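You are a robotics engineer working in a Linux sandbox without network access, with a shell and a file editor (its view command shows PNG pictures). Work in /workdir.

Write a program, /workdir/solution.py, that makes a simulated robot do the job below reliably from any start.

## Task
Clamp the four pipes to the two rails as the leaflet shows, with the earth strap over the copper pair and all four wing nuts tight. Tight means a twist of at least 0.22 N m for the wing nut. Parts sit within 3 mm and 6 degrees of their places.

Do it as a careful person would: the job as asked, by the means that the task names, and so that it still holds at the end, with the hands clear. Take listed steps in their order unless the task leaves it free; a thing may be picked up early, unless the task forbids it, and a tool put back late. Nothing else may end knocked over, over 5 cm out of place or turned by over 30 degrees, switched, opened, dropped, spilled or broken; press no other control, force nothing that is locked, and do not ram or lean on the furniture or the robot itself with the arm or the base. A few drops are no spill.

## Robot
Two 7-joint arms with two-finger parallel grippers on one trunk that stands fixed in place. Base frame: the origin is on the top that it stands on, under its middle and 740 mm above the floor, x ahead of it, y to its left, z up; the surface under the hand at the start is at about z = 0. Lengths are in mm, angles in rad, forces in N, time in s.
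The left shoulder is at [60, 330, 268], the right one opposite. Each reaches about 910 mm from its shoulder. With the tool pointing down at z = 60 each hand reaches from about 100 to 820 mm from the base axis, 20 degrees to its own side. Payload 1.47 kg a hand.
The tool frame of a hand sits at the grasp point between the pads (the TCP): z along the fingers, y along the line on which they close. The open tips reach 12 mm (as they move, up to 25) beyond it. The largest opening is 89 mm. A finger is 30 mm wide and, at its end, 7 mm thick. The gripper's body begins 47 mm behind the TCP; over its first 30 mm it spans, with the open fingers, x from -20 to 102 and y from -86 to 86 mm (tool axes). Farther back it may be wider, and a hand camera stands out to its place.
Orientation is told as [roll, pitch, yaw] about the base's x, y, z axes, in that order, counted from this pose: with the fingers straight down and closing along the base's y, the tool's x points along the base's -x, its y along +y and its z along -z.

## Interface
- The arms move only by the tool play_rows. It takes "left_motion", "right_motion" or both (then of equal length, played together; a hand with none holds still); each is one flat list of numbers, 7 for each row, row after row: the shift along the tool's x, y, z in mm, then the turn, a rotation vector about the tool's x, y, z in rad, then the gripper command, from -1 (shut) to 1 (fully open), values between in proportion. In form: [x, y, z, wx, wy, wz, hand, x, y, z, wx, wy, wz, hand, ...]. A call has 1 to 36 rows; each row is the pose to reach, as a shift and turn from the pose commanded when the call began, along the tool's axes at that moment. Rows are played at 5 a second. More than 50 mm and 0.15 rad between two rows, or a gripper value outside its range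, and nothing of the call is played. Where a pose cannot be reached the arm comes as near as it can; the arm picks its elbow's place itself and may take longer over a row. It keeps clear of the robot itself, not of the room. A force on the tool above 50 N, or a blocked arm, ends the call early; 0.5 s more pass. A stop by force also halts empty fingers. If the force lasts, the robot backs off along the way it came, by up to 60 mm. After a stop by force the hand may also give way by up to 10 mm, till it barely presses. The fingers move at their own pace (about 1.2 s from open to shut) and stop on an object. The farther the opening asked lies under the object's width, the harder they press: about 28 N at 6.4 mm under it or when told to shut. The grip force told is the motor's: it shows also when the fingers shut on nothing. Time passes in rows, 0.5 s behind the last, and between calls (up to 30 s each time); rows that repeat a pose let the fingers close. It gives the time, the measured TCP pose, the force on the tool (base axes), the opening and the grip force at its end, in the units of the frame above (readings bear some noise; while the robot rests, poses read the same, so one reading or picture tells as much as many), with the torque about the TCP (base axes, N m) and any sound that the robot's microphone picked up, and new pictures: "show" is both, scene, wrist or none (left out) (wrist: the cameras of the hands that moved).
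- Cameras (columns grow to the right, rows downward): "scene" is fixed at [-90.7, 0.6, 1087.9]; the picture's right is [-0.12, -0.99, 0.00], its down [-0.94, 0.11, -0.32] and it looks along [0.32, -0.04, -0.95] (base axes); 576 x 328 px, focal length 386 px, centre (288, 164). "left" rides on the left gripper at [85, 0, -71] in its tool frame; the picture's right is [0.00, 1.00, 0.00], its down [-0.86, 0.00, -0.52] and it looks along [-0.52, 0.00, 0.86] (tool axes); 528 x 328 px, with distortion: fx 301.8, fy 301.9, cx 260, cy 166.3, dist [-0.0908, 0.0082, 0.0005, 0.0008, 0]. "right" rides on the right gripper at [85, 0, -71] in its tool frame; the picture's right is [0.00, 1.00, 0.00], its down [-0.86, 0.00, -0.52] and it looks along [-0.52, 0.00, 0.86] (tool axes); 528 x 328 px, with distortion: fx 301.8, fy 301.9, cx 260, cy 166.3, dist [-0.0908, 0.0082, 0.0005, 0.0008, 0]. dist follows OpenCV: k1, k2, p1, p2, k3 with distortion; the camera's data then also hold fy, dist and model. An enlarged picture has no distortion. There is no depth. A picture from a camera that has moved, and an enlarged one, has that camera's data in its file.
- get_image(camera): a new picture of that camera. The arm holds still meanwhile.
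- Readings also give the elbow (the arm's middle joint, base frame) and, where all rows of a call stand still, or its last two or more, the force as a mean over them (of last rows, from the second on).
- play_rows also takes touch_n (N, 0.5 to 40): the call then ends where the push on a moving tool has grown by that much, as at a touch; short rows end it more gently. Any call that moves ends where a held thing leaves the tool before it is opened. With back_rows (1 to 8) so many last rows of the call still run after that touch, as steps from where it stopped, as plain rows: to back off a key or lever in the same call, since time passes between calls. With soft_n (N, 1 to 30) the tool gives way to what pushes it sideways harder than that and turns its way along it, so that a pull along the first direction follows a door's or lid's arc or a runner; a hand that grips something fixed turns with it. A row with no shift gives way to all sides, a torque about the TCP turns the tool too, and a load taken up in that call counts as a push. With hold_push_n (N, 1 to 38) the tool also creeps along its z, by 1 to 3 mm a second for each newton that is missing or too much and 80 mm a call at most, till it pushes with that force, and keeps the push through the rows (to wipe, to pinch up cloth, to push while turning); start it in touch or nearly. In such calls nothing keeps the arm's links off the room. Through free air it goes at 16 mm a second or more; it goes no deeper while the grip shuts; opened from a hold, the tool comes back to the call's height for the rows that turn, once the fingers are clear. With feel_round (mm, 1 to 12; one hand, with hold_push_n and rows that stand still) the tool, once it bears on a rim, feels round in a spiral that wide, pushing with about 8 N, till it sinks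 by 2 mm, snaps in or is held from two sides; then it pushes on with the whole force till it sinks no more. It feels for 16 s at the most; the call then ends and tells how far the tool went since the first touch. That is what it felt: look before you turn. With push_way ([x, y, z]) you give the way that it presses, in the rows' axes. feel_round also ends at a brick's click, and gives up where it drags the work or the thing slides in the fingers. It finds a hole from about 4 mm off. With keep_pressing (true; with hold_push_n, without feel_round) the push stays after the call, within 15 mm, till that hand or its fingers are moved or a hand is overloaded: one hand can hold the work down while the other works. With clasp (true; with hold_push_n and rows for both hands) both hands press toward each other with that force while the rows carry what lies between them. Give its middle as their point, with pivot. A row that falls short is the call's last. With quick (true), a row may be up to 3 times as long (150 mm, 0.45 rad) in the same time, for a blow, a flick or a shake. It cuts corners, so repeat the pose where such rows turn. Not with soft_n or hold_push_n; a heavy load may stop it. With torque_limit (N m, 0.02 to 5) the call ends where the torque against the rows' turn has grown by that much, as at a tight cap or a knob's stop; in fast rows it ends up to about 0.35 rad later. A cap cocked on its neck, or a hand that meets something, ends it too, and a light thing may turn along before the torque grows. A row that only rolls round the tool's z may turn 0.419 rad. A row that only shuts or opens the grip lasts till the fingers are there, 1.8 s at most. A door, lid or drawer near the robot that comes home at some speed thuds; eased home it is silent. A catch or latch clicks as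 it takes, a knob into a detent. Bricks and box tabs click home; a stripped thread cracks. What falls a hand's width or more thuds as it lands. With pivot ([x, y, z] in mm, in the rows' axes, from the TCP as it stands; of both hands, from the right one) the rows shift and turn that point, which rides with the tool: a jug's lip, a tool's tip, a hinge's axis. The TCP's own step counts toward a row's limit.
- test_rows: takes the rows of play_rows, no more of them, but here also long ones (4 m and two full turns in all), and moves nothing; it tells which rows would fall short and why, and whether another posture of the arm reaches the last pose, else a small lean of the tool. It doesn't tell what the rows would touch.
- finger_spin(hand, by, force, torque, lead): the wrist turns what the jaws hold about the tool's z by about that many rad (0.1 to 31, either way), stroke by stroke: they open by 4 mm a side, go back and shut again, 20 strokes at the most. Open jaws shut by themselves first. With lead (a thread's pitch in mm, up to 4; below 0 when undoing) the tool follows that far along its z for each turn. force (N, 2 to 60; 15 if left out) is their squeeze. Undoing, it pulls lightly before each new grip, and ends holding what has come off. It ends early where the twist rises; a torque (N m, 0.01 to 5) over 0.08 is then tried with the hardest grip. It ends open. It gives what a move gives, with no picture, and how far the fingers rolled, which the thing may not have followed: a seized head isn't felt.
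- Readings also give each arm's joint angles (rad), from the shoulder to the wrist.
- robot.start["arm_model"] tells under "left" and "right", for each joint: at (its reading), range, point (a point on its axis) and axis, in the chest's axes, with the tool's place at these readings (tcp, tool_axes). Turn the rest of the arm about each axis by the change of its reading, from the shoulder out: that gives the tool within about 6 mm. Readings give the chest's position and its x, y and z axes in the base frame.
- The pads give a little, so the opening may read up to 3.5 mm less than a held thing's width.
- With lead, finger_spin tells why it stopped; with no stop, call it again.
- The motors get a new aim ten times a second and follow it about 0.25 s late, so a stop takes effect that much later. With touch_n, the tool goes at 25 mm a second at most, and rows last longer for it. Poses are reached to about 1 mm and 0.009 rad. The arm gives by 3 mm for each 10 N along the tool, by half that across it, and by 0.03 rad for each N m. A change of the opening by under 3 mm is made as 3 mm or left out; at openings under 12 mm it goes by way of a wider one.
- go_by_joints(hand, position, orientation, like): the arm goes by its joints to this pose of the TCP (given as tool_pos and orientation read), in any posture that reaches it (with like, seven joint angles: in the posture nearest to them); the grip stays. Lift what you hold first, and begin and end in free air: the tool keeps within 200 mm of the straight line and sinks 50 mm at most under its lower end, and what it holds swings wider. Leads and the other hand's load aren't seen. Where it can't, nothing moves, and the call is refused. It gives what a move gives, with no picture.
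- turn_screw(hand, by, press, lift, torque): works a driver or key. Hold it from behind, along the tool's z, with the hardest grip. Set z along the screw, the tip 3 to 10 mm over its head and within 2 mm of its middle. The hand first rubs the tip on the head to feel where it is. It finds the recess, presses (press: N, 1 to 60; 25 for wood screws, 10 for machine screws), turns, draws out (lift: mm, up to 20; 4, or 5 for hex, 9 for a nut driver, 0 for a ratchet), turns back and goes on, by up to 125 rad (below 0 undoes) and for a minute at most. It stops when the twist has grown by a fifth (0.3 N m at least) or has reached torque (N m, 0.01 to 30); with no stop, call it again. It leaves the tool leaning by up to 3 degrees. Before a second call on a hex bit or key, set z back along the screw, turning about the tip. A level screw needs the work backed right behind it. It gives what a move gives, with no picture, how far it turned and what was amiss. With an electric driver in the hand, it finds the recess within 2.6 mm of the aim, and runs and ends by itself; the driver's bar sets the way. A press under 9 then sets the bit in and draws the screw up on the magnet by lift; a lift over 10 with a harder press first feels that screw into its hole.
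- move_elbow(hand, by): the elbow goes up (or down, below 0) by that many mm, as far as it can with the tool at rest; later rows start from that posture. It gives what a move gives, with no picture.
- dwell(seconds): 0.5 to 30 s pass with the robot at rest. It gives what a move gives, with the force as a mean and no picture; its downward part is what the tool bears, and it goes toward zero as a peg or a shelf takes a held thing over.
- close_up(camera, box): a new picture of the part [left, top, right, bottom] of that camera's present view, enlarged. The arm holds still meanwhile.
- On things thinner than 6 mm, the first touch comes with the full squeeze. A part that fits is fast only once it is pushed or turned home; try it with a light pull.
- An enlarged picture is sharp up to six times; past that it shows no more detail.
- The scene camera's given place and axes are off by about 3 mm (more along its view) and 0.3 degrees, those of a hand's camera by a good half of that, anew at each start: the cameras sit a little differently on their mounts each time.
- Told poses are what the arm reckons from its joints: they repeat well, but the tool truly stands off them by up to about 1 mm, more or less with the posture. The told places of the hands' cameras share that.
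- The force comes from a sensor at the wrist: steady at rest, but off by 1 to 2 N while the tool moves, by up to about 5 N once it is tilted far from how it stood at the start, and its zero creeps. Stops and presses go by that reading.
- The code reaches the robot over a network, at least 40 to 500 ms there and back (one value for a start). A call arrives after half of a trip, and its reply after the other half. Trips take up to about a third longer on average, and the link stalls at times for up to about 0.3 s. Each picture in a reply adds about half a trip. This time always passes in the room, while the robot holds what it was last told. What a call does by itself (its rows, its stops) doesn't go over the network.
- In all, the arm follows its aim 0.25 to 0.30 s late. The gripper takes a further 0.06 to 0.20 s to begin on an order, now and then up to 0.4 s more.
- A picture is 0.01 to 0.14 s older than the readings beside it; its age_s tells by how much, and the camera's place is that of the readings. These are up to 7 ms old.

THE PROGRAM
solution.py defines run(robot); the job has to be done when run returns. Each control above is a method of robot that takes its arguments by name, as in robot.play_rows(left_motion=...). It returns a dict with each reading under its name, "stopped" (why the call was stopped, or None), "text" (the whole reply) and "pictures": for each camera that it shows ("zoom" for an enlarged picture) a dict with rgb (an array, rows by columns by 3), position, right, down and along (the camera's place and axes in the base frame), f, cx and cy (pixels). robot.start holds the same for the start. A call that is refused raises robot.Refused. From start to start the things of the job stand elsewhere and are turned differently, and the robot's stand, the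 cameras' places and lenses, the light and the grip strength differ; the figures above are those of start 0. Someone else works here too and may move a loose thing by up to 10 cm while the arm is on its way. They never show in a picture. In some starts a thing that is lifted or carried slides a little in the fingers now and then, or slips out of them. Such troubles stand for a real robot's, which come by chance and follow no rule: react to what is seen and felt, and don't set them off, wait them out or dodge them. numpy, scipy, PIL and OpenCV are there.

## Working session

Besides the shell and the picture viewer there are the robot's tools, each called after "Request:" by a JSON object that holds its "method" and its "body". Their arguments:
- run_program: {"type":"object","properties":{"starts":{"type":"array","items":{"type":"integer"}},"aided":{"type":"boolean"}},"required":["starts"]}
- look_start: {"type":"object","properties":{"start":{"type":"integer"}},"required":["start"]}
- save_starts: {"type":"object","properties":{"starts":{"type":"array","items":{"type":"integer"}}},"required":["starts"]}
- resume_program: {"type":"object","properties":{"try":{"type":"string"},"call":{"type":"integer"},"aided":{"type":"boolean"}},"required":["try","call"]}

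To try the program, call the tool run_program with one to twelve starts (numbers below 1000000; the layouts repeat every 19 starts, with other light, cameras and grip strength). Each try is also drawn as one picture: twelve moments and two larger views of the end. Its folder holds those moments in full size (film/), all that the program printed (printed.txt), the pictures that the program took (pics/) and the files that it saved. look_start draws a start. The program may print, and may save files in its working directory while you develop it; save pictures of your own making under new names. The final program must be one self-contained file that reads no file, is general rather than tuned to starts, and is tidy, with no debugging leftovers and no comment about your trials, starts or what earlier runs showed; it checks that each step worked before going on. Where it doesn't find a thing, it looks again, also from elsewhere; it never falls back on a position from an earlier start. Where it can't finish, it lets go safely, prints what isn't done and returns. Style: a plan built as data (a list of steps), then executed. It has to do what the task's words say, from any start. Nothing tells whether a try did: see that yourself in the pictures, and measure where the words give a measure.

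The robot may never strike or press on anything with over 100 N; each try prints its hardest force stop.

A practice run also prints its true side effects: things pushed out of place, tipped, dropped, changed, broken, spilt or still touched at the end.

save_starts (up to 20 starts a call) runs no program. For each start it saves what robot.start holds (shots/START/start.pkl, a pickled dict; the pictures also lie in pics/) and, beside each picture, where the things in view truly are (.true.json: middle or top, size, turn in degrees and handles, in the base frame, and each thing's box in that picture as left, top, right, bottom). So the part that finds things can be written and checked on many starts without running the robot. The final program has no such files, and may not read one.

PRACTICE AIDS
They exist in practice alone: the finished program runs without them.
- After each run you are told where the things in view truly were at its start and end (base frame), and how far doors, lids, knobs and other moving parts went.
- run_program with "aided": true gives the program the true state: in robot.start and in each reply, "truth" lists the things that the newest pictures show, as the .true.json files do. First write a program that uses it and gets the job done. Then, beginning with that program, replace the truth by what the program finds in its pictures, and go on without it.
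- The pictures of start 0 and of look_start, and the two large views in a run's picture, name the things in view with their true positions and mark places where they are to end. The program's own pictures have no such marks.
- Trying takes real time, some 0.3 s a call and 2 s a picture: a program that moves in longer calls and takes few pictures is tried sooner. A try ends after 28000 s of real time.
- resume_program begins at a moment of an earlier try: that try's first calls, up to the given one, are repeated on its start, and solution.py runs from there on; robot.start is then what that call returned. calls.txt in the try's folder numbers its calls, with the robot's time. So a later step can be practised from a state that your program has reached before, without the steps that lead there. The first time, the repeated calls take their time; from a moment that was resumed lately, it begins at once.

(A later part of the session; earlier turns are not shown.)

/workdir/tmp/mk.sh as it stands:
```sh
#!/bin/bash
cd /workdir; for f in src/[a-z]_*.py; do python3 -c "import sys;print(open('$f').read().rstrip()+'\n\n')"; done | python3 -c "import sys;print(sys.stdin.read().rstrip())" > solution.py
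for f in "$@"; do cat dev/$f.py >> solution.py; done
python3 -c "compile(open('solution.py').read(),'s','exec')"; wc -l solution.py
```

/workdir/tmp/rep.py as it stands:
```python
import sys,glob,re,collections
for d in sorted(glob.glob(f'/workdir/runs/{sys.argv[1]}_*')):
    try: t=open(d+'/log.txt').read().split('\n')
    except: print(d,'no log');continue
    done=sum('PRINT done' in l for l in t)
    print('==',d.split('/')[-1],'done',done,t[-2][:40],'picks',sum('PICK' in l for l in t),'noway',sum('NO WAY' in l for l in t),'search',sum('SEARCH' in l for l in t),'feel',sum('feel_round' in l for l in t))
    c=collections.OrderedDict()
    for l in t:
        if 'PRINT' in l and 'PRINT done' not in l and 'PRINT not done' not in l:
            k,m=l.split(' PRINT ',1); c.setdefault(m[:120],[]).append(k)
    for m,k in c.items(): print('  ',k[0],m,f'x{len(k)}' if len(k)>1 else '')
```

```bash
cd /workdir && python3 tmp/rep.py 061 | cut -c1-200; for s in 19 23; do echo == $s; grep -E 'PRINT|found|perched|inspect|PICK|PUSH|SET' runs/061_start$s/log.txt | cut -c1-130 | awk -F'[][|]' '$2>=90' | head -120; done
```

```text
== 061_start19 done 0 [714|460] END cpu 51.673027127 picks 19 noway 0 search 7 feel 0
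   [151|83] DROPPED earth strap [([522.0, -409.0, 10.0], [-0.0, 0.0, 1.0])] 
   [166|93] RIGHTED earth strap 0 14 
   [222|126] DROPPED small top [([330.0, -246.0, 11.0], [-0.0, 0.0, 1.0]), ([581.0, 249.0, 10.0], [0.0, -0.0, 1.0])] 
   [237|136] RIGHTED small top 0 16 
   [287|167] DROPPED earth strap [([584.0, -266.0, 10.0], [0.0, -0.0, 1.0])] 
   [300|177] RIGHTED earth strap 0 13 
   [336|203] DROPPED large top [([441.0, -229.0, 13.0], [-0.0, -0.0, 1.0]), ([349.0, -504.0, 15.0], [-0.0, 1.0, 0.0])] 
   [407|252] RIGHTED large top 2 71 
   [460|284] DROPPED small saddle [([229.0, -254.0, 11.0], [0.0, 0.0, 1.0]), ([312.0, 498.0, 11.0], [-0.0, 0.0, 1.0])] 
   [474|294] RIGHTED small saddle 0 14 
   [517|323] DROPPED earth strap [([589.0, -424.0, 10.0], [-0.0, 0.0, -1.0])] 
   [624|401] RIGHTED earth strap 3 107 
   [684|442] DROPPED large saddle [([176.0, -467.0, 14.0], [0.0, -0.0, 1.0]), ([360.0, -414.0, 13.0], [0.0, -0.0, 1.0])] 
   [699|452] RIGHTED large saddle 0 15 
== 061_start23 done 0 [708|529] END cpu 61.564497788 picks 23 noway 0 search 9 feel 0
   [115|80] DROPPED earth strap [([385.0, 749.0, 10.0], [0.0, 0.0, -1.0])] 
   [227|171] RIGHTED earth strap 4 112 
   [286|211] DROPPED small top [([413.0, -59.0, 11.0], [0.0, -0.0, 1.0]), ([244.0, -19.0, 11.0], [-0.0, 0.0, 1.0])] 
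   [298|221] RIGHTED small top 0 11 
   [337|250] DROPPED earth strap [([345.0, 729.0, 11.0], [0.0, 1.0, 0.0])] 
   [354|263] trouble the earth strap slipped out of the fingers 
   [369|275] RIGHTED earth strap 1 32 
   [389|291] trouble the fingers met something on the way to the large top 
   [395|294] trouble the large top isn't where it was seen 
   [421|316] DROPPED large top [([472.0, -102.0, 13.0], [0.0, -0.0, 1.0]), ([443.0, -296.0, 15.0], [-0.0, 1.0, 0.0])] 
   [485|365] RIGHTED large top 2 64 
   [514|388] DROPPED small saddle [([174.0, 214.0, 11.0], [0.0, 0.0, 1.0]), ([226.0, -176.0, 15.0], [-0.0, 1.0, 0.0])] 
   [586|436] RIGHTED small saddle 1 72 
   [640|477] DROPPED earth strap [([389.0, 748.0, 10.0], [0.0, 0.0, 1.0])] 
   [652|487] RIGHTED earth strap 0 12 
   [683|510] DROPPED large saddle [([141.0, -26.0, 13.0], [-0.0, 0.0, 1.0]), ([322.0, -251.0, 14.0], [-0.0, 0.0, 1.0])] 
   [693|520] RIGHTED large saddle 0 10 
== 19
[125|66] inspect earth strap [180.4 233.5   9.7] moved [ 0.2  0.2 -0.3] q0.79 up1.00 
[128|68] PICK earth strap right w 22 [181.5 230.5  31.5] b-71 l10 cost 3.2 direct
[151|83] found [ 522. -409.] q0.87 u1.0
[151|83] PRINT DROPPED earth strap [([522.0, -409.0, 10.0], [-0.0, 0.0, 1.0])]
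[158|87] inspect earth strap [ 522.2 -409.     9.9] moved [-0.2  0.4 -0.1] q0.84 up1.00 
[160|89] PICK earth strap right w 22 [ 522.2 -409.    31.9] b5 l0 cost 1.7 direct
[166|93] PRINT RIGHTED earth strap 0 14
[176|99] SET DOWN [ 520.2 -410.5   10. ]
[193|108] inspect small top [  39.7 -119.1   10. ] moved [-0.5 -1.1 -0.4] q0.91 up1.00 
[196|110] PICK small top left w 76.0 [  41.7 -119.6   27.8] b-13 l10 cost 6.1 direct
[222|126] found [ 330. -246.] q0.88 u1.0; [581. 249.] q0.83 u1.0
[222|126] PRINT DROPPED small top [([330.0, -246.0, 11.0], [-0.0, 0.0, 1.0]), ([581.0, 249.0, 10.0], [0.0, -0.0, 1.0])]
[230|130] inspect small top [580.9 249.3  10.4] moved [ 0.2  0.4 -0.1] q0.94 up1.00 
[232|132] PICK small top left w 30.0 [580.3 256.   34.9] b94 l20 cost 3.8 direct
[237|136] PRINT RIGHTED small top 0 16
[247|142] SET DOWN [560.4 290.2  10.5]
[258|148] inspect earth strap [ 520.5 -410.6    9.9] moved [ 0.3 -0.1 -0.1] q0.84 up1.00 
[261|150] PICK earth strap right w 22 [ 520.5 -410.6   31.9] b30 l0 cost 1.7 direct
[287|167] found [ 584. -266.] q0.94 u1.0
[287|167] PRINT DROPPED earth strap [([584.0, -266.0, 10.0], [0.0, -0.0, 1.0])]
[292|171] inspect earth strap [ 584.3 -265.6    9.9] moved [ 0.3  0.1 -0.1] q0.81 up1.00 
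[295|173] PICK earth strap right w 22 [ 591.1 -272.9   31.9] b-47 l0 cost 2.5 direct
[300|177] PRINT RIGHTED earth strap 0 13
[310|183] SET DOWN [ 560.3 -369.7   10. ]
[314|187] inspect large top [ 375.  -441.1   13. ] moved [1.1 0.3 0.1] q0.98 up1.00 
[317|189] PICK large top right w 30.0 [ 375.  -441.1   40.9] b-74 l0 cost 2.2 direct
[336|203] found [ 441. -229.] q0.91 u1.0; [ 349. -504.] q0.85 u0.0
[336|203] PRINT DROPPED large top [([441.0, -229.0, 13.0], [-0.0, -0.0, 1.0]), ([349.0, -504.0, 15.0], [-0.0, 1.0, 0.0])]
[342|207] inspect large top [ 350.  -504.9   14.3] moved [ 1.2 -0.5 -0.6] q0.76 up-0.00 
[345|209] PICK large top right w 26.0 [ 343.9 -504.8   39.4] b179 l20 cost 15.8 relay
[365|222] SET DOWN [ 320.3 -530.1   48. ]
[377|230] inspect large top [ 319.3 -529.4   48.3] moved [-1.   0.8  0.3] q0.90 up-0.00 
[379|232] PICK large top right w 30.0 [ 327.8 -534.3  108.3] b-30 l30 cost 11.4 relay
[398|243] SET DOWN [ 399.8 -529.7   13. ]
[400|246] inspect large top [ 399.7 -529.9   13.1] moved [-0.1 -0.1  0.1] q0.98 up1.00 
[402|248] PICK large top right w 30.0 [ 399.7 -529.9   40.8] b-120 l0 cost 2.1 direct
[407|252] PRINT RIGHTED large top 2 71
[417|258] SET DOWN [ 400.7 -530.4   13. ]
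[433|267] inspect small saddle [ 145.2 -122.1   10.7] moved [ 0.4 -1.3 -0.2] q1.00 up1.00 
[436|269] PICK small saddle left w 30.0 [ 145.2 -122.1   32.4] b8 l0 cost 1.5 direct
[460|284] found [ 229. -254.] q0.91 u1.0; [312. 498.] q0.81 u1.0
[460|284] PRINT DROPPED small saddle [([229.0, -254.0, 11.0], [0.0, 0.0, 1.0]), ([312.0, 498.0, 11.0], [-0.0, 0.0, 1.0])]
[466|288] inspect small saddle [313.8 498.7  10.9] moved [ 1.3  0.2 -0. ] q0.59 up1.00 
[469|290] PICK small saddle left w 30.0 [313.8 498.7  33.1] b34 l0 cost 1.6 direct
[474|294] PRINT RIGHTED small saddle 0 14
[486|301] SET DOWN [319.3 489.3  11. ]
[496|307] inspect earth strap [ 560.3 -370.9    9.9] moved [ 0.4  0.  -0.1] q0.79 up1.00 
[498|309] PICK earth strap right w 22 [ 560.3 -370.9   31.9] b-60 l0 cost 1.7 direct
[517|323] found [ 589. -424.] q0.85 u-1.0
[517|323] PRINT DROPPED earth strap [([589.0, -424.0, 10.0], [-0.0, 0.0, -1.0])]
[524|327] inspect earth strap [ 588.5 -424.2    9.9] moved [-0.5  0.2 -0.1] q0.81 up-1.00 
[526|329] PICK earth strap right w 22 [ 588.5 -424.2   25.7] b29 l0 cost 18.5 relay
[547|343] SET DOWN [ 559.3 -449.8   11. ]
[554|349] inspect earth strap [ 560.4 -460.6    9.6] moved [  1.1 -10.8  -1.4] q0.82 up-1.00 
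[559|352] PICK earth strap right w 22 [ 560.4 -460.6   25.7] b1 l0 cost 23.6 relay
[580|366] SET DOWN [ 560.  -449.7   11. ]
[586|372] inspect earth strap [ 561.5 -456.7   11.1] moved [ 1.6 -7.   0.1] q0.78 up-0.00 
[588|374] PICK earth strap right w 12 [ 561.4 -460.7   34.1] b-3 l0 cost 15.1 relay
[611|389] SET DOWN [ 560.9 -450.    10. ]
[617|395] inspect earth strap [ 560.1 -438.9    9.6] moved [-0.8 11.1 -0.4] q0.83 up1.00 
[619|397] PICK earth strap right w 22 [ 560.1 -438.9   31.7] b2 l0 cost 1.8 direct
[624|401] PRINT RIGHTED earth strap 3 107
[634|407] SET DOWN [ 560.  -449.8   10. ]
[652|420] inspect large saddle [ 248.9 -373.4   13.2] moved [ 1.9 -0.7 -0.3] q0.99 up1.00 
[655|422] PICK large saddle right w 30.0 [ 248.9 -373.4   35.5] b-88 l0 cost 4.8 direct
[684|442] found [ 176. -467.] q0.93 u1.0; [ 360. -414.] q0.90 u1.0
[684|442] PRINT DROPPED large saddle [([176.0, -467.0, 14.0], [0.0, -0.0, 1.0]), ([360.0, -414.0, 13.0], [0.0, -0.0, 1.0])]
[691|446] inspect large saddle [ 359.  -414.3   13.3] moved [-0.6  0.2 -0.2] q0.98 up1.00 
[694|448] PICK large saddle right w 30.0 [ 359.  -414.3   35.4] b-0 l0 cost 1.3 direct
[699|452] PRINT RIGHTED large saddle 0 15
[710|458] SET DOWN [ 360.8 -370.6   13.5]
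== 23
[95|63] inspect earth strap [ 99.1 559.   10. ] moved [-0.9  3.2 -0. ] q0.75 up1.00 
[96|65] PICK earth strap left w 22 [105.3 558.1  30.8] b-8 l20 cost 3.7 direct
[115|80] found [385. 749.] q0.85 u-1.0
[115|80] PRINT DROPPED earth strap [([385.0, 749.0, 10.0], [0.0, 0.0, -1.0])]
[122|84] inspect earth strap [384.3 748.9  10.1] moved [-0.7 -0.2  0.1] q0.78 up-1.00 
[123|86] PICK earth strap left w 22 [384.3 748.9  25.7] b97 l0 cost 18.4 relay
[142|100] SET DOWN [360. 730.  11.]
[146|104] inspect earth strap [372.1 724.   10.1] moved [12.1 -6.  -0.9] q0.78 up-1.00 
[150|107] PICK earth strap left w 22 [372.1 724.   25.7] b70 l0 cost 23.6 relay
[168|121] SET DOWN [360.1 730.   11. ]
[172|125] inspect earth strap [374.8 722.3  10.2] moved [14.7 -7.7 -0.8] q0.78 up-1.00 
[176|128] PICK earth strap left w 22 [374.8 722.3  25.7] b84 l0 cost 28.7 relay
[195|142] SET DOWN [359.2 729.9  11. ]
[198|146] inspect earth strap [365.4 725.8  11. ] moved [ 6.2 -4.2 -0. ] q0.67 up0.00 
[200|148] PICK earth strap left w 12 [369.3 724.9  34. ] b78 l0 cost 18.0 relay
[218|161] SET DOWN [360.7 730.9  10. ]
[221|165] inspect earth strap [351.6 734.7  10.1] moved [-9.1  3.8  0.1] q0.79 up1.00 
[223|167] PICK earth strap left w 22 [351.6 734.7  32.2] b58 l0 cost 1.8 direct
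[227|171] PRINT RIGHTED earth strap 4 112
[237|177] SET DOWN [360.  730.1  10. ]
[249|186] inspect small top [ 186.4 -202.9   10.5] moved [-0.7  1.8 -0. ] q0.93 up1.00 
[250|188] PICK small top left w 30.0 [ 186.1 -199.4   36.2] b-86 l10 cost 3.3 direct
[286|211] found [413. -59.] q0.91 u1.0; [244. -19.] q0.89 u1.0
[286|211] PRINT DROPPED small top [([413.0, -59.0, 11.0], [0.0, -0.0, 1.0]), ([244.0, -19.0, 11.0], [-0.0, 0.0, 1.0])]
[292|215] inspect small top [413.  -59.   10.6] moved [-0.   0.3  0.1] q0.87 up1.00 
[293|217] PICK small top right w 30.0 [413.  -59.   36.4] b48 l0 cost 2.7 direct
[298|221] PRINT RIGHTED small top 0 11
[306|227] SET DOWN [399.9 -50.   10.5]
[317|234] inspect earth strap [360.6 729.9  10. ] moved [ 0.6 -0.2  0. ] q0.80 up1.00 
[320|236] PICK earth strap left w 22 [360.6 729.9  32.1] b0 l0 cost 1.8 direct
[337|250] found [345. 729.] q0.75 u0.0
[337|250] PRINT DROPPED earth strap [([345.0, 729.0, 11.0], [0.0, 1.0, 0.0])]
[343|254] inspect earth strap [344.8 728.3  11. ] moved [ 0.2 -0.5  0. ] q0.79 up-0.01 
[345|256] PICK earth strap left w 12 [343.3 732.1  33.9] b21 l0 cost 9.3 relay
[354|263] PRINT trouble the earth strap slipped out of the fingers
[356|265] found [315. 710.] q0.89 u1.0
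[362|269] inspect earth strap [314.1 710.1  10.1] moved [-0.5  0.6  0. ] q0.79 up1.00 
[364|271] PICK earth strap left w 22 [314.1 710.1  32.2] b-9 l0 cost 1.8 direct
[369|275] PRINT RIGHTED earth strap 1 32
[376|281] SET DOWN [319.9 729.9  10. ]
[384|287] inspect large top [527.5 -92.8  13.4] moved [-2.3  1.8  0.3] q0.90 up1.00 
[386|289] PICK large top right w 30.0 [527.5 -92.8  41.2] b-22 l0 cost 2.1 direct
[389|291] PRINT trouble the fingers met something on the way to the large top
[395|294] PRINT trouble the large top isn't where it was seen
[397|296] found [ 405. -202.] q0.89 u1.0; [ 472. -102.] q0.83 u1.0
[400|299] inspect large top [ 403.  -199.2   13.1] moved [-1.6  2.9  0.1] q0.98 up1.00 
[402|301] PICK large top right w 30.0 [ 403.  -199.2   42.4] b95 l0 cost 2.5 direct
[421|316] found [ 472. -102.] q0.83 u1.0; [ 443. -296.] q0.82 u0.0
[421|316] PRINT DROPPED large top [([472.0, -102.0, 13.0], [0.0, -0.0, 1.0]), ([443.0, -296.0, 15.0], [-0.0, 1.0, 0.0])]
[428|320] inspect large top [ 442.9 -296.1   14.5] moved [-0.3 -0.1 -0.5] q0.81 up-0.00 
[430|322] PICK large top right w 26.0 [ 448.2 -293.2   39.5] b28 l20 cost 15.8 relay
[449|336] SET DOWN [ 479.9 -290.2   48. ]
[460|344] inspect large top [ 480.1 -290.7   47.9] moved [ 0.2 -0.4 -0.1] q0.86 up-0.01 
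[461|346] PICK large top right w 30.0 [ 489.9 -290.8  108. ] b-1 l30 cost 11.5 relay
[477|356] SET DOWN [ 520.  -329.8   13. ]
[479|359] inspect large top [ 519.7 -331.    13.1] moved [-0.3 -1.2  0.1] q0.98 up1.00 
[480|361] PICK large top right w 30.0 [ 519.7 -331.    41. ] b-90 l0 cost 2.2 direct
[485|365] PRINT RIGHTED large top 2 64
[492|371] SET DOWN [ 519.9 -330.6   13. ]
[497|374] inspect small saddle [ 85.4 109.7  11. ] moved [-0.3 -0.4 -0. ] q0.98 up1.00 
[499|376] PICK small saddle right w 30.0 [ 85.4 109.7  32.7] b176 l0 cost 1.9 direct
[514|388] found [174. 214.] q0.96 u1.0; [ 226. -176.] q0.86 u0.0
[514|388] PRINT DROPPED small saddle [([174.0, 214.0, 11.0], [0.0, 0.0, 1.0]), ([226.0, -176.0, 15.0], [-0.0, 1.0, 0.0])]
[536|400] inspect small saddle [ 225.9 -176.5   15.4] moved [-0.1 -0.2  0.3] q0.84 up-0.00 
[537|402] PICK small saddle left w 76.0 [ 230.  -174.    31.8] b32 l30 cost 12.0 relay
[558|417] SET DOWN [ 279.8 -150.    11. ]
[580|430] inspect small saddle [ 279.6 -150.8   10.9] moved [-0.2 -0.8 -0.1] q1.00 up1.00 
[581|432] PICK small saddle right w 30.0 [ 279.6 -150.8   32.5] b-30 l0 cost 1.9 direct
[586|436] PRINT RIGHTED small saddle 1 72
[603|449] SET DOWN [ 239.9 -210.2   11. ]
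[622|463] inspect earth strap [320.5 729.8  10. ] moved [ 0.6 -0.2 -0. ] q0.80 up1.00 
[624|465] PICK earth strap left w 22 [320.5 729.8  32.1] b-0 l0 cost 1.8 direct
[640|477] found [389. 748.] q0.87 u1.0
[640|477] PRINT DROPPED earth strap [([389.0, 748.0, 10.0], [0.0, 0.0, 1.0])]
[646|481] inspect earth strap [387.9 748.   10.4] moved [-0.9  0.   0.3] q0.76 up1.00 
[648|483] PICK earth strap left w 22 [387.9 748.   32.4] b112 l0 cost 1.7 direct
[652|487] PRINT RIGHTED earth strap 0 12
[660|493] SET DOWN [359.9 729.9  10. ]
[669|499] inspect large saddle [ 334.2 -249.7   13.2] moved [-1.1  2.6 -0.3] q0.98 up1.00 
[670|501] PICK large saddle right w 30.0 [ 334.2 -249.7   35.4] b66 l0 cost 1.3 direct
[683|510] found [141. -26.] q0.90 u1.0; [ 322. -251.] q0.94 u1.0
[683|510] PRINT DROPPED large saddle [([141.0, -26.0, 13.0], [-0.0, 0.0, 1.0]), ([322.0, -251.0, 14.0], [-0.0, 0.0, 1.0])]
[686|514] inspect large saddle [ 322.2 -250.9   13.3] moved [ 0.3  0.3 -0.2] q0.99 up1.00 
[688|516] PICK large saddle right w 30.0 [ 322.2 -250.9   35.5] b90 l0 cost 1.3 direct
[693|520] PRINT RIGHTED large saddle 0 10
[702|526] SET DOWN [ 360.7 -250.    13.5]
```

```bash
cd /workdir && rm -rf src_061 && cp -r src src_061 && tmp/mk.sh log
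```

```text
2534 solution.py
```

Request:
{"method": "run_program", "body": {"starts": [114,115,116,117,118,119,120,121,122,123]}}

```text
start 114: the program ran to its end; ended at 1680 s after 981 calls; force stops 0; side effects: none; picture: runs/062_start114/film.png
truly, at the start (base frame, mm): small clamp saddle middle [145.0, -122.0, 11.0], turned 8.0 degrees; small clamp top middle [332.0, -246.0, 11.0], turned 52.0 degrees; hot copper pipe middle [340.0, 203.0, 17.0], turned -90.0 degrees; small clamp saddle middle [230.0, -254.0, 11.0], turned 99.0 degrees; small clamp top middle [41.0, -119.0, 11.0], turned 77.0 degrees; cold copper pipe middle [340.0, 253.0, 17.0], turned -90.0 degrees; large clamp saddle middle [177.0, -467.0, 14.0], turned 122.0 degrees; large clamp top middle [374.0, -441.0, 13.0], turned -74.0 degrees; waste pipe middle [340.0, 308.0, 22.0], turned -90.0 degrees; large clamp saddle middle [248.0, -374.0, 14.0], turned -88.0 degrees; large clamp top middle [442.0, -229.0, 13.0], turned 57.0 degrees; waste pipe middle [340.0, 369.0, 22.0], turned -90.0 degrees; wing nut middle [421.0, 158.0, 7.0], turned -168.0 degrees; wing nut middle [451.0, 27.0, 7.0], turned 34.0 degrees; leaflet middle [630.0, 4.0, 133.0], turned -80.0 degrees
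truly, at the end (base frame, mm): hot copper pipe middle [340.0, 74.0, 43.0], turned -90.0 degrees; cold copper pipe middle [340.0, 32.0, 43.0], turned -90.0 degrees; large clamp saddle middle [275.0, -65.0, 35.0], turned 90.0 degrees; large clamp top middle [275.0, -65.0, 61.0], turned 90.0 degrees; waste pipe middle [340.0, -91.0, 48.0], turned -90.0 degrees; large clamp saddle middle [405.0, -66.0, 35.0], turned 90.0 degrees; large clamp top middle [404.0, -65.0, 61.0], turned 90.0 degrees; waste pipe middle [339.0, -39.0, 48.0], turned -90.0 degrees; earth strap middle [339.0, 53.0, 74.0], turned 0.0 degrees; wing nut middle [405.0, 52.0, 77.0], turned 8.0 degrees; wing nut middle [275.0, 52.0, 77.0], turned -42.0 degrees; wing nut middle [405.0, -66.0, 84.0], turned 83.0 degrees; lock bolt middle [212.0, -766.0, 32.0], turned -90.0 degrees; short splice rail middle [265.0, -900.0, 23.0], turned -93.0 degrees; connector channel middle [170.0, -985.0, 12.0], turned -92.0 degrees; lock bolt middle [278.0, -766.0, 32.0], turned -90.0 degrees
end 1679.7 981

start 115: the program ran to its end; ended at 1866 s after 1148 calls; force stops 0; side effects: none; picture: runs/062_start115/film.png
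truly, at the start (base frame, mm): small clamp saddle middle [116.0, 172.0, 11.0], turned 14.0 degrees; small clamp top middle [116.0, 45.0, 11.0], turned 92.0 degrees; hot copper pipe middle [340.0, 403.0, 17.0], turned -90.0 degrees; small clamp saddle middle [86.0, -111.0, 11.0], turned 77.0 degrees; small clamp top middle [469.0, -119.0, 11.0], turned 47.0 degrees; cold copper pipe middle [340.0, 453.0, 17.0], turned -90.0 degrees; large clamp saddle middle [383.0, -41.0, 14.0], turned 112.0 degrees; large clamp top middle [564.0, -143.0, 13.0], turned -96.0 degrees; waste pipe middle [340.0, 508.0, 22.0], turned -90.0 degrees; large clamp saddle middle [452.0, -278.0, 14.0], turned 135.0 degrees; large clamp top middle [253.0, -107.0, 13.0], turned 117.0 degrees; waste pipe middle [340.0, 569.0, 22.0], turned -90.0 degrees; earth strap middle [143.0, 450.0, 10.0], turned 166.0 degrees; wing nut middle [186.0, 579.0, 7.0], turned 67.0 degrees; wing nut middle [160.0, 306.0, 7.0], turned -8.0 degrees; wing nut middle [185.0, 103.0, 7.0], turned -147.0 degrees
truly, at the end (base frame, mm): small clamp top middle [404.0, 252.0, 53.0], turned 90.0 degrees; hot copper pipe middle [340.0, 273.0, 43.0], turned -90.0 degrees; small clamp saddle middle [405.0, 252.0, 32.0], turned 90.0 degrees; small clamp top middle [275.0, 253.0, 54.0], turned 90.0 degrees; cold copper pipe middle [340.0, 231.0, 43.0], turned -90.0 degrees; large clamp saddle middle [405.0, 134.0, 35.0], turned 90.0 degrees; large clamp top middle [274.0, 134.0, 61.0], turned -90.0 degrees; waste pipe middle [340.0, 108.0, 48.0], turned -90.0 degrees; large clamp top middle [405.0, 134.0, 61.0], turned 90.0 degrees; waste pipe middle [341.0, 160.0, 48.0], turned -90.0 degrees; earth strap middle [340.0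, 253.0, 74.0], turned 1.0 degrees; wing nut middle [275.0, 252.0, 77.0], turned 150.0 degrees; wing nut middle [405.0, 134.0, 84.0], turned 52.0 degrees; connector channel middle [170.0, -785.0, 12.0], turned -92.0 degrees; short splice rail middle [265.0, -700.0, 23.0], turned -93.0 degrees; collar nut middle [345.0, 880.0, 7.0], turned 107.0 degrees
end 1866.1 1131

start 116: the program ran to its end; ended at 1489 s after 931 calls; force stops 0; side effects: none; picture: runs/062_start116/film.png
truly, at the start (base frame, mm): small clamp saddle middle [153.0, 9.0, 11.0], turned 77.0 degrees; small clamp top middle [540.0, -45.0, 11.0], turned -38.0 degrees; hot copper pipe middle [340.0, 403.0, 17.0], turned -90.0 degrees; small clamp saddle middle [219.0, -183.0, 11.0], turned -22.0 degrees; small clamp top middle [286.0, -32.0, 11.0], turned 51.0 degrees; cold copper pipe middle [340.0, 453.0, 17.0], turned -90.0 degrees; large clamp saddle middle [441.0, -56.0, 14.0], turned 108.0 degrees; large clamp top middle [610.0, -133.0, 13.0], turned -8.0 degrees; waste pipe middle [340.0, 508.0, 22.0], turned -90.0 degrees; large clamp saddle middle [309.0, -302.0, 14.0], turned -31.0 degrees; large clamp top middle [426.0, -243.0, 13.0], turned 120.0 degrees; waste pipe middle [340.0, 569.0, 22.0], turned -90.0 degrees; earth strap middle [141.0, 485.0, 10.0], turned -66.0 degrees; wing nut middle [170.0, 112.0, 7.0], turned 152.0 degrees; wing nut middle [109.0, 167.0, 7.0], turned 28.0 degrees; wing nut middle [192.0, 257.0, 7.0], turned -173.0 degrees
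truly, at the end (base frame, mm): small clamp top middle [274.0, 252.0, 53.0], turned 90.0 degrees; hot copper pipe middle [340.0, 273.0, 43.0], turned -90.0 degrees; small clamp top middle [406.0, 253.0, 54.0], turned 90.0 degrees; cold copper pipe middle [339.0, 231.0, 43.0], turned -90.0 degrees; large clamp saddle middle [275.0, 134.0, 35.0], turned 90.0 degrees; large clamp top middle [405.0, 134.0, 61.0], turned 90.0 degrees; waste pipe middle [341.0, 108.0, 48.0], turned -90.0 degrees; large clamp saddle middle [405.0, 134.0, 35.0], turned 90.0 degrees; large clamp top middle [276.0, 134.0, 61.0], turned -90.0 degrees; waste pipe middle [341.0, 160.0, 48.0], turned -90.0 degrees; earth strap middle [341.0, 251.0, 74.0], turned -179.0 degrees; wing nut middle [275.0, 252.0, 77.0], turned 18.0 degrees; wing nut middle [405.0, 134.0, 84.0], turned 80.0 degrees; wing nut middle [405.0, 252.0, 77.0], turned 114.0 degrees; connector channel middle [170.0, -785.0, 12.0], turned -92.0 degrees; short splice rail middle [265.0, -700.0, 23.0], turned -93.0 degrees
end 1489.4 921

start 117: the program ran to its end; ended at 1631 s after 888 calls; force stops 0; side effects: none; picture: runs/062_start117/film.png
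truly, at the start (base frame, mm): small clamp saddle middle [361.0, -427.0, 11.0], turned -91.0 degrees; hot copper pipe middle [340.0, 203.0, 17.0], turned -90.0 degrees; small clamp saddle middle [178.0, -170.0, 11.0], turned -100.0 degrees; small clamp top middle [474.0, -243.0, 11.0], turned -82.0 degrees; cold copper pipe middle [340.0, 253.0, 17.0], turned -90.0 degrees; large clamp saddle middle [208.0, -319.0, 14.0], turned 15.0 degrees; large clamp top middle [543.0, -322.0, 13.0], turned -77.0 degrees; waste pipe middle [340.0, 308.0, 22.0], turned -90.0 degrees; large clamp saddle middle [179.0, -456.0, 14.0], turned 165.0 degrees; large clamp top middle [439.0, -400.0, 13.0], turned 132.0 degrees; waste pipe middle [340.0, 369.0, 22.0], turned -90.0 degrees; wing nut middle [309.0, 151.0, 7.0], turned -65.0 degrees; wing nut middle [444.0, 159.0, 7.0], turned 16.0 degrees; wing nut middle [199.0, -78.0, 7.0], turned -53.0 degrees; wing nut middle [473.0, -126.0, 7.0], turned 43.0 degrees; rail plug middle [390.0, -737.0, 23.0], turned -90.0 degrees
truly, at the end (base frame, mm): small clamp saddle middle [275.0, 52.0, 32.0], turned 90.0 degrees; small clamp top middle [405.0, 53.0, 54.0], turned 91.0 degrees; hot copper pipe middle [340.0, 73.0, 43.0], turned -90.0 degrees; small clamp top middle [276.0, 52.0, 53.0], turned -90.0 degrees; cold copper pipe middle [340.0, 31.0, 43.0], turned -90.0 degrees; large clamp saddle middle [405.0, -65.0, 35.0], turned 90.0 degrees; large clamp top middle [274.0, -67.0, 61.0], turned 91.0 degrees; waste pipe middle [340.0, -92.0, 48.0], turned -89.0 degrees; large clamp saddle middle [275.0, -67.0, 35.0], turned 90.0 degrees; large clamp top middle [405.0, -65.0, 61.0], turned -90.0 degrees; waste pipe middle [340.0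, -40.0, 48.0], turned -89.0 degrees; earth strap middle [341.0, 52.0, 74.0], turned -179.0 degrees; wing nut middle [405.0, -66.0, 84.0], turned -103.0 degrees; wing nut middle [275.0, -66.0, 84.0], turned -92.0 degrees; wing nut middle [405.0, 52.0, 77.0], turned -51.0 degrees; lock bolt middle [212.0, -766.0, 32.0], turned -90.0 degrees
end 1630.7 880

start 118: the program ran to its end; ended at 1600 s after 892 calls; force stops 0; side effects: none; picture: runs/062_start118/film.png
truly, at the start (base frame, mm): small clamp saddle middle [86.0, 109.0, 11.0], turned 176.0 degrees; small clamp top middle [244.0, -19.0, 11.0], turned 97.0 degrees; hot copper pipe middle [340.0, 403.0, 17.0], turned -90.0 degrees; small clamp saddle middle [174.0, 213.0, 11.0], turned 149.0 degrees; small clamp top middle [186.0, -203.0, 11.0], turned -86.0 degrees; cold copper pipe middle [340.0, 453.0, 17.0], turned -90.0 degrees; large clamp saddle middle [140.0, -26.0, 14.0], turned -99.0 degrees; large clamp top middle [403.0, -200.0, 13.0], turned -85.0 degrees; waste pipe middle [340.0, 508.0, 22.0], turned -90.0 degrees; large clamp saddle middle [334.0, -250.0, 14.0], turned -114.0 degrees; large clamp top middle [527.0, -92.0, 13.0], turned -22.0 degrees; waste pipe middle [340.0, 569.0, 22.0], turned -90.0 degrees; earth strap middle [99.0, 559.0, 10.0], turned -8.0 degrees; wing nut middle [174.0, 133.0, 7.0], turned 62.0 degrees; wing nut middle [189.0, 449.0, 7.0], turned -67.0 degrees; wing nut middle [468.0, 254.0, 7.0], turned 159.0 degrees
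truly, at the end (base frame, mm): small clamp top middle [275.0, 253.0, 54.0], turned 90.0 degrees; hot copper pipe middle [339.0, 273.0, 43.0], turned -90.0 degrees; small clamp saddle middle [275.0, 253.0, 32.0], turned -90.0 degrees; small clamp top middle [405.0, 252.0, 53.0], turned -90.0 degrees; cold copper pipe middle [339.0, 231.0, 43.0], turned -91.0 degrees; large clamp saddle middle [406.0, 135.0, 35.0], turned -90.0 degrees; large clamp top middle [276.0, 135.0, 61.0], turned -90.0 degrees; waste pipe middle [340.0, 161.0, 48.0], turned -90.0 degrees; large clamp top middle [406.0, 135.0, 61.0], turned 90.0 degrees; waste pipe middle [340.0, 109.0, 48.0], turned -90.0 degrees; earth strap middle [339.0, 253.0, 74.0], turned 0.0 degrees; wing nut middle [275.0, 252.0, 77.0], turned 132.0 degrees; wing nut middle [275.0, 134.0, 84.0], turned -90.0 degrees; wing nut middle [405.0, 252.0, 77.0], turned -129.0 degrees; wing nut middle [405.0, 134.0, 84.0], turned 52.0 degrees; connector channel middle [170.0, -785.0, 12.0], turned -92.0 degrees
end 1600.3 889

start 119: the program ran to its end; ended at 1867 s after 1058 calls; force stops 0; side effects: none; picture: runs/062_start119/film.png
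truly, at the start (base frame, mm): small clamp saddle middle [94.0, 88.0, 11.0], turned 179.0 degrees; small clamp top middle [143.0, -33.0, 11.0], turned -49.0 degrees; hot copper pipe middle [340.0, 303.0, 17.0], turned -90.0 degrees; small clamp saddle middle [238.0, -129.0, 11.0], turned -36.0 degrees; small clamp top middle [614.0, -203.0, 11.0], turned -65.0 degrees; cold copper pipe middle [340.0, 353.0, 17.0], turned -90.0 degrees; large clamp top middle [380.0, -107.0, 13.0], turned 170.0 degrees; waste pipe middle [340.0, 408.0, 22.0], turned -90.0 degrees; large clamp saddle middle [251.0, -381.0, 14.0], turned -97.0 degrees; large clamp top middle [407.0, -324.0, 13.0], turned 108.0 degrees; waste pipe middle [340.0, 469.0, 22.0], turned -90.0 degrees; earth strap middle [150.0, 248.0, 10.0], turned -4.0 degrees; wing nut middle [82.0, 415.0, 7.0], turned 35.0 degrees; wing nut middle [447.0, 4.0, 7.0], turned -2.0 degrees; leaflet middle [620.0, 138.0, 133.0], turned -87.0 degrees
truly, at the end (base frame, mm): small clamp saddle middle [405.0, 153.0, 32.0], turned 90.0 degrees; small clamp top middle [276.0, 153.0, 53.0], turned -90.0 degrees; hot copper pipe middle [340.0, 174.0, 43.0], turned -90.0 degrees; small clamp saddle middle [275.0, 153.0, 32.0], turned 90.0 degrees; small clamp top middle [406.0, 153.0, 54.0], turned 90.0 degrees; cold copper pipe middle [340.0, 132.0, 43.0], turned -90.0 degrees; large clamp top middle [276.0, 34.0, 61.0], turned -90.0 degrees; waste pipe middle [339.0, 8.0, 48.0], turned -90.0 degrees; large clamp saddle middle [405.0, 35.0, 35.0], turned 90.0 degrees; large clamp top middle [406.0, 34.0, 61.0], turned -90.0 degrees; waste pipe middle [340.0, 60.0, 48.0], turned -90.0 degrees; earth strap middle [341.0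, 151.0, 74.0], turned -180.0 degrees; wing nut middle [405.0, 34.0, 84.0], turned -141.0 degrees; wing nut middle [275.0, 152.0, 77.0], turned 2.0 degrees; connector channel middle [170.0, -885.0, 12.0], turned -92.0 degrees; cone spring middle [215.0, 840.0, 12.0], turned -90.0 degrees
end 1867.2 1052

start 120: the program ran to its end; ended at 2064 s after 1194 calls; force stops 0; side effects: none; picture: runs/062_start120/film.png
truly, at the start (base frame, mm): small clamp saddle middle [363.0, -620.0, 11.0], turned 82.0 degrees; small clamp top middle [241.0, -729.0, 11.0], turned -28.0 degrees; hot copper pipe middle [290.0, -47.0, 17.0], turned -90.0 degrees; small clamp saddle middle [389.0, -518.0, 11.0], turned 95.0 degrees; small clamp top middle [62.0, -457.0, 11.0], turned 32.0 degrees; cold copper pipe middle [290.0, 3.0, 17.0], turned -90.0 degrees; large clamp saddle middle [41.0, -680.0, 14.0], turned -102.0 degrees; large clamp top middle [212.0, -565.0, 13.0], turned -123.0 degrees; waste pipe middle [290.0, 58.0, 22.0], turned -90.0 degrees; large clamp saddle middle [485.0, -520.0, 14.0], turned -168.0 degrees; large clamp top middle [487.0, -668.0, 13.0], turned 62.0 degrees; waste pipe middle [290.0, 119.0, 22.0], turned -90.0 degrees; earth strap middle [160.0, -255.0, 10.0], turned 92.0 degrees; wing nut middle [153.0, -144.0, 7.0], turned -10.0 degrees; wing nut middle [404.0, -253.0, 6.0], turned 178.0 degrees; wing nut middle [291.0, -97.0, 6.0], turned 168.0 degrees
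truly, at the end (base frame, mm): small clamp saddle middle [355.0, -198.0, 32.0], turned -90.0 degrees; small clamp top middle [226.0, -198.0, 53.0], turned 90.0 degrees; hot copper pipe middle [290.0, -177.0, 43.0], turned -90.0 degrees; small clamp top middle [356.0, -198.0, 54.0], turned 90.0 degrees; cold copper pipe middle [289.0, -219.0, 43.0], turned -90.0 degrees; large clamp saddle middle [225.0, -316.0, 35.0], turned -90.0 degrees; large clamp top middle [226.0, -316.0, 61.0], turned -90.0 degrees; waste pipe middle [290.0, -342.0, 48.0], turned -90.0 degrees; large clamp top middle [355.0, -316.0, 61.0], turned -90.0 degrees; waste pipe middle [290.0, -290.0, 48.0], turned -90.0 degrees; wing nut middle [225.0, -316.0, 84.0], turned -115.0 degrees; wing nut middle [355.0, -316.0, 84.0], turned 85.0 degrees; lock bolt middle [162.0, -964.0, 32.0], turned -90.0 degrees; lock bolt middle [228.0, -964.0, 32.0], turned -90.0 degrees
end 2064.0 1168

start 121: the program ran to its end; ended at 1469 s after 870 calls; force stops 0; side effects: none; picture: runs/062_start121/film.png
truly, at the start (base frame, mm): small clamp saddle middle [112.0, -30.0, 11.0], turned 10.0 degrees; small clamp top middle [395.0, -168.0, 11.0], turned 168.0 degrees; hot copper pipe middle [340.0, 303.0, 17.0], turned -90.0 degrees; small clamp saddle middle [523.0, -280.0, 11.0], turned -125.0 degrees; small clamp top middle [440.0, -98.0, 11.0], turned -151.0 degrees; cold copper pipe middle [340.0, 353.0, 17.0], turned -90.0 degrees; large clamp saddle middle [233.0, -318.0, 14.0], turned -91.0 degrees; large clamp top middle [297.0, -244.0, 13.0], turned 99.0 degrees; waste pipe middle [340.0, 408.0, 22.0], turned -90.0 degrees; large clamp saddle middle [149.0, -141.0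, 14.0], turned 99.0 degrees; large clamp top middle [404.0, -266.0, 13.0], turned 23.0 degrees; waste pipe middle [340.0, 469.0, 22.0], turned -90.0 degrees; earth strap middle [171.0, 489.0, 10.0], turned 73.0 degrees; wing nut middle [166.0, 364.0, 7.0], turned 126.0 degrees; wing nut middle [290.0, -111.0, 7.0], turned 130.0 degrees; wing nut middle [129.0, 39.0, 7.0], turned 33.0 degrees
truly, at the end (base frame, mm): small clamp saddle middle [275.0, 152.0, 32.0], turned 90.0 degrees; small clamp top middle [405.0, 152.0, 53.0], turned -90.0 degrees; hot copper pipe middle [341.0, 173.0, 43.0], turned -90.0 degrees; small clamp saddle middle [405.0, 152.0, 32.0], turned 90.0 degrees; small clamp top middle [275.0, 152.0, 54.0], turned -90.0 degrees; cold copper pipe middle [340.0, 131.0, 43.0], turned -90.0 degrees; large clamp saddle middle [274.0, 35.0, 35.0], turned -90.0 degrees; large clamp top middle [405.0, 34.0, 61.0], turned 90.0 degrees; waste pipe middle [340.0, 60.0, 48.0], turned -90.0 degrees; large clamp saddle middle [405.0, 34.0, 35.0], turned 90.0 degrees; large clamp top middle [275.0, 34.0, 61.0], turned 90.0 degrees; waste pipe middle [339.0, 8.0, 48.0], turned -90.0 degrees; earth strap middle [340.0, 152.0, 74.0], turned 0.0 degrees; wing nut middle [405.0, 34.0, 84.0], turned -144.0 degrees; wing nut middle [405.0, 152.0, 77.0], turned -114.0 degrees; wing nut middle [275.0, 34.0, 84.0], turned 90.0 degrees
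end 1468.6 869

start 122: the program ran to its end; ended at 1933 s after 943 calls; force stops 0; side effects: none; picture: runs/062_start122/film.png
truly, at the start (base frame, mm): small clamp saddle middle [196.0, -202.0, 11.0], turned -94.0 degrees; small clamp top middle [281.0, -536.0, 11.0], turned 137.0 degrees; hot copper pipe middle [340.0, 103.0, 17.0], turned -90.0 degrees; small clamp saddle middle [421.0, -578.0, 11.0], turned 156.0 degrees; small clamp top middle [450.0, -301.0, 11.0], turned -29.0 degrees; cold copper pipe middle [340.0, 153.0, 17.0], turned -90.0 degrees; large clamp saddle middle [219.0, -391.0, 14.0], turned 154.0 degrees; large clamp top middle [327.0, -359.0, 13.0], turned -75.0 degrees; waste pipe middle [340.0, 208.0, 22.0], turned -90.0 degrees; large clamp saddle middle [582.0, -450.0, 14.0], turned 40.0 degrees; large clamp top middle [415.0, -409.0, 13.0], turned -99.0 degrees; waste pipe middle [340.0, 269.0, 22.0], turned -90.0 degrees; wing nut middle [42.0, -230.0, 7.0], turned -128.0 degrees; wing nut middle [86.0, -76.0, 7.0], turned -148.0 degrees; wing nut middle [93.0, -442.0, 7.0], turned -33.0 degrees; leaflet middle [641.0, -96.0, 133.0], turned -90.0 degrees
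truly, at the end (base frame, mm): hot copper pipe middle [339.0, -26.0, 43.0], turned -90.0 degrees; small clamp top middle [404.0, -47.0, 53.0], turned 90.0 degrees; cold copper pipe middle [339.0, -68.0, 43.0], turned -90.0 degrees; large clamp saddle middle [405.0, -167.0, 35.0], turned 90.0 degrees; large clamp top middle [275.0, -166.0, 61.0], turned 90.0 degrees; waste pipe middle [339.0, -193.0, 48.0], turned -90.0 degrees; large clamp saddle middle [275.0, -166.0, 35.0], turned 90.0 degrees; large clamp top middle [405.0, -167.0, 61.0], turned 90.0 degrees; waste pipe middle [340.0, -141.0, 48.0], turned -90.0 degrees; wing nut middle [405.0, -166.0, 84.0], turned 80.0 degrees; lock bolt middle [212.0, -866.0, 32.0], turned -90.0 degrees; lock bolt middle [212.0, -814.0, 32.0], turned -90.0 degrees; lock bolt middle [278.0, -866.0, 32.0], turned -90.0 degrees; lock bolt middle [278.0, -814.0, 32.0], turned -90.0 degrees; short splice rail middle [265.0, -1000.0, 23.0], turned -93.0 degrees; rail plug middle [390.0, -837.0, 23.0], turned -90.0 degrees
end 1932.8 933

start 123: the program ran to its end; ended at 1479 s after 918 calls; force stops 0; side effects: none; picture: runs/062_start123/film.png
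truly, at the start (base frame, mm): small clamp saddle middle [180.0, 115.0, 11.0], turned 111.0 degrees; small clamp top middle [222.0, -105.0, 11.0], turned -35.0 degrees; hot copper pipe middle [340.0, 403.0, 17.0], turned -90.0 degrees; small clamp saddle middle [111.0, 103.0, 11.0], turned -77.0 degrees; small clamp top middle [104.0, -141.0, 11.0], turned -32.0 degrees; cold copper pipe middle [340.0, 453.0, 17.0], turned -90.0 degrees; large clamp saddle middle [209.0, -2.0, 14.0], turned -7.0 degrees; large clamp top middle [354.0, -140.0, 13.0], turned -79.0 degrees; waste pipe middle [340.0, 508.0, 22.0], turned -90.0 degrees; large clamp top middle [495.0, -170.0, 13.0], turned 11.0 degrees; waste pipe middle [340.0, 569.0, 22.0], turned -90.0 degrees; wing nut middle [193.0, 234.0, 7.0], turned 6.0 degrees; wing nut middle [476.0, 219.0, 7.0], turned -172.0 degrees; wing nut middle [129.0, 246.0, 7.0], turned -162.0 degrees; wing nut middle [421.0, -97.0, 7.0], turned -130.0 degrees; leaflet middle [614.0, 103.0, 133.0], turned -91.0 degrees
truly, at the end (base frame, mm): small clamp top middle [275.0, 252.0, 53.0], turned -90.0 degrees; hot copper pipe middle [340.0, 273.0, 43.0], turned -90.0 degrees; small clamp top middle [406.0, 252.0, 54.0], turned -90.0 degrees; cold copper pipe middle [340.0, 231.0, 43.0], turned -90.0 degrees; large clamp saddle middle [275.0, 135.0, 35.0], turned -90.0 degrees; large clamp top middle [275.0, 135.0, 61.0], turned -90.0 degrees; waste pipe middle [340.0, 109.0, 48.0], turned -90.0 degrees; large clamp saddle middle [405.0, 135.0, 35.0], turned -90.0 degrees; large clamp top middle [404.0, 135.0, 61.0], turned 90.0 degrees; waste pipe middle [339.0, 161.0, 48.0], turned -90.0 degrees; earth strap middle [340.0,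 251.0, 74.0], turned -180.0 degrees; wing nut middle [275.0, 252.0, 77.0], turned -167.0 degrees; wing nut middle [405.0, 134.0, 84.0], turned -87.0 degrees; connector channel middle [170.0, -785.0, 12.0], turned -92.0 degrees; cone spring middle [275.0, 910.0, 12.0], turned 120.0 degrees; cone spring middle [275.0, 850.0, 12.0], turned -170.0 degrees
end 1479.4 902
```

```bash
cd /workdir && python3 tmp/rep.py 062 | cut -c1-200
```

```text
== 062_start114 done 22 [1680|981] END cpu 115.521798124 picks 22 noway 1 search 3 feel 1
== 062_start115 done 22 [1866|1131] END cpu 170.791179278 picks 28 noway 1 search 4 feel 4
   [721|566] wing nut on the near small top: the wing nut slipped out of the fingers 
   [1218|830] wing nut on the near large top: the left hand doesn't get to the seat x3
   [1233|840] wing nut on the near large top: the wing nut isn't where it was seen 
   [1487|967] wing nut on the far large top: the wing nut slipped out of the fingers 
   [1584|1006] wing nut on the far large top: the wing nut isn't where it was seen 
== 062_start116 done 22 [1489|921] END cpu 80.824425503 picks 23 noway 0 search 1 feel 0
   [121|75] small saddle on the near rail: the fingers shut on 0 mm instead of 30 mm 
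   [165|111] small saddle on the far rail: the small saddle isn't where it was seen 
   [1212|772] wing nut on the near large top tight: the wing nut doesn't show on its stud 
   [1301|837] wing nut on the far large top: the wing nut doesn't catch the thread 
   [1302|838] wing nut on the far large top: the right hand doesn't get to the seat x2
== 062_start117 done 22 [1631|880] END cpu 74.56639046 picks 21 noway 0 search 1 feel 1
== 062_start118 done 22 [1600|889] END cpu 94.828267692 picks 22 noway 0 search 0 feel 4
== 062_start119 done 22 [1867|1052] END cpu 94.249929175 picks 23 noway 0 search 5 feel 0
   [438|280] room beside the plate: the wing nut slipped out of the fingers 
   [1650|951] wing nut on the far large top: the wing nut slipped out of the fingers 
== 062_start120 done 22 [2064|1168] END cpu 97.086307177 picks 29 noway 1 search 3 feel 0
   [201|118] small saddle on the far rail: the fingers shut on 0 mm instead of 30 mm 
   [207|121] small saddle on the far rail: the small saddle isn't where it was seen 
   [781|486] small top on the far rail: the small top slipped out of the fingers 
   [866|548] large top on the near rail: the large top slipped out of the fingers 
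== 062_start121 done 22 [1469|869] END cpu 80.754848449 picks 22 noway 0 search 1 feel 0
   [198|140] large saddle on the near rail: the fingers shut on 0 mm instead of 30 mm 
   [235|172] large saddle on the far rail: the large saddle isn't where it was seen 
== 062_start122 done 22 [1933|933] END cpu 126.046846598 picks 25 noway 1 search 4 feel 1
   [274|162] large saddle on the far rail: the large saddle slipped out of the fingers 
   [1280|670] wing nut on the near large top: the wing nut slipped out of the fingers x2
== 062_start123 done 22 [1479|902] END cpu 76.584627205 picks 22 noway 1 search 0 feel 2
```

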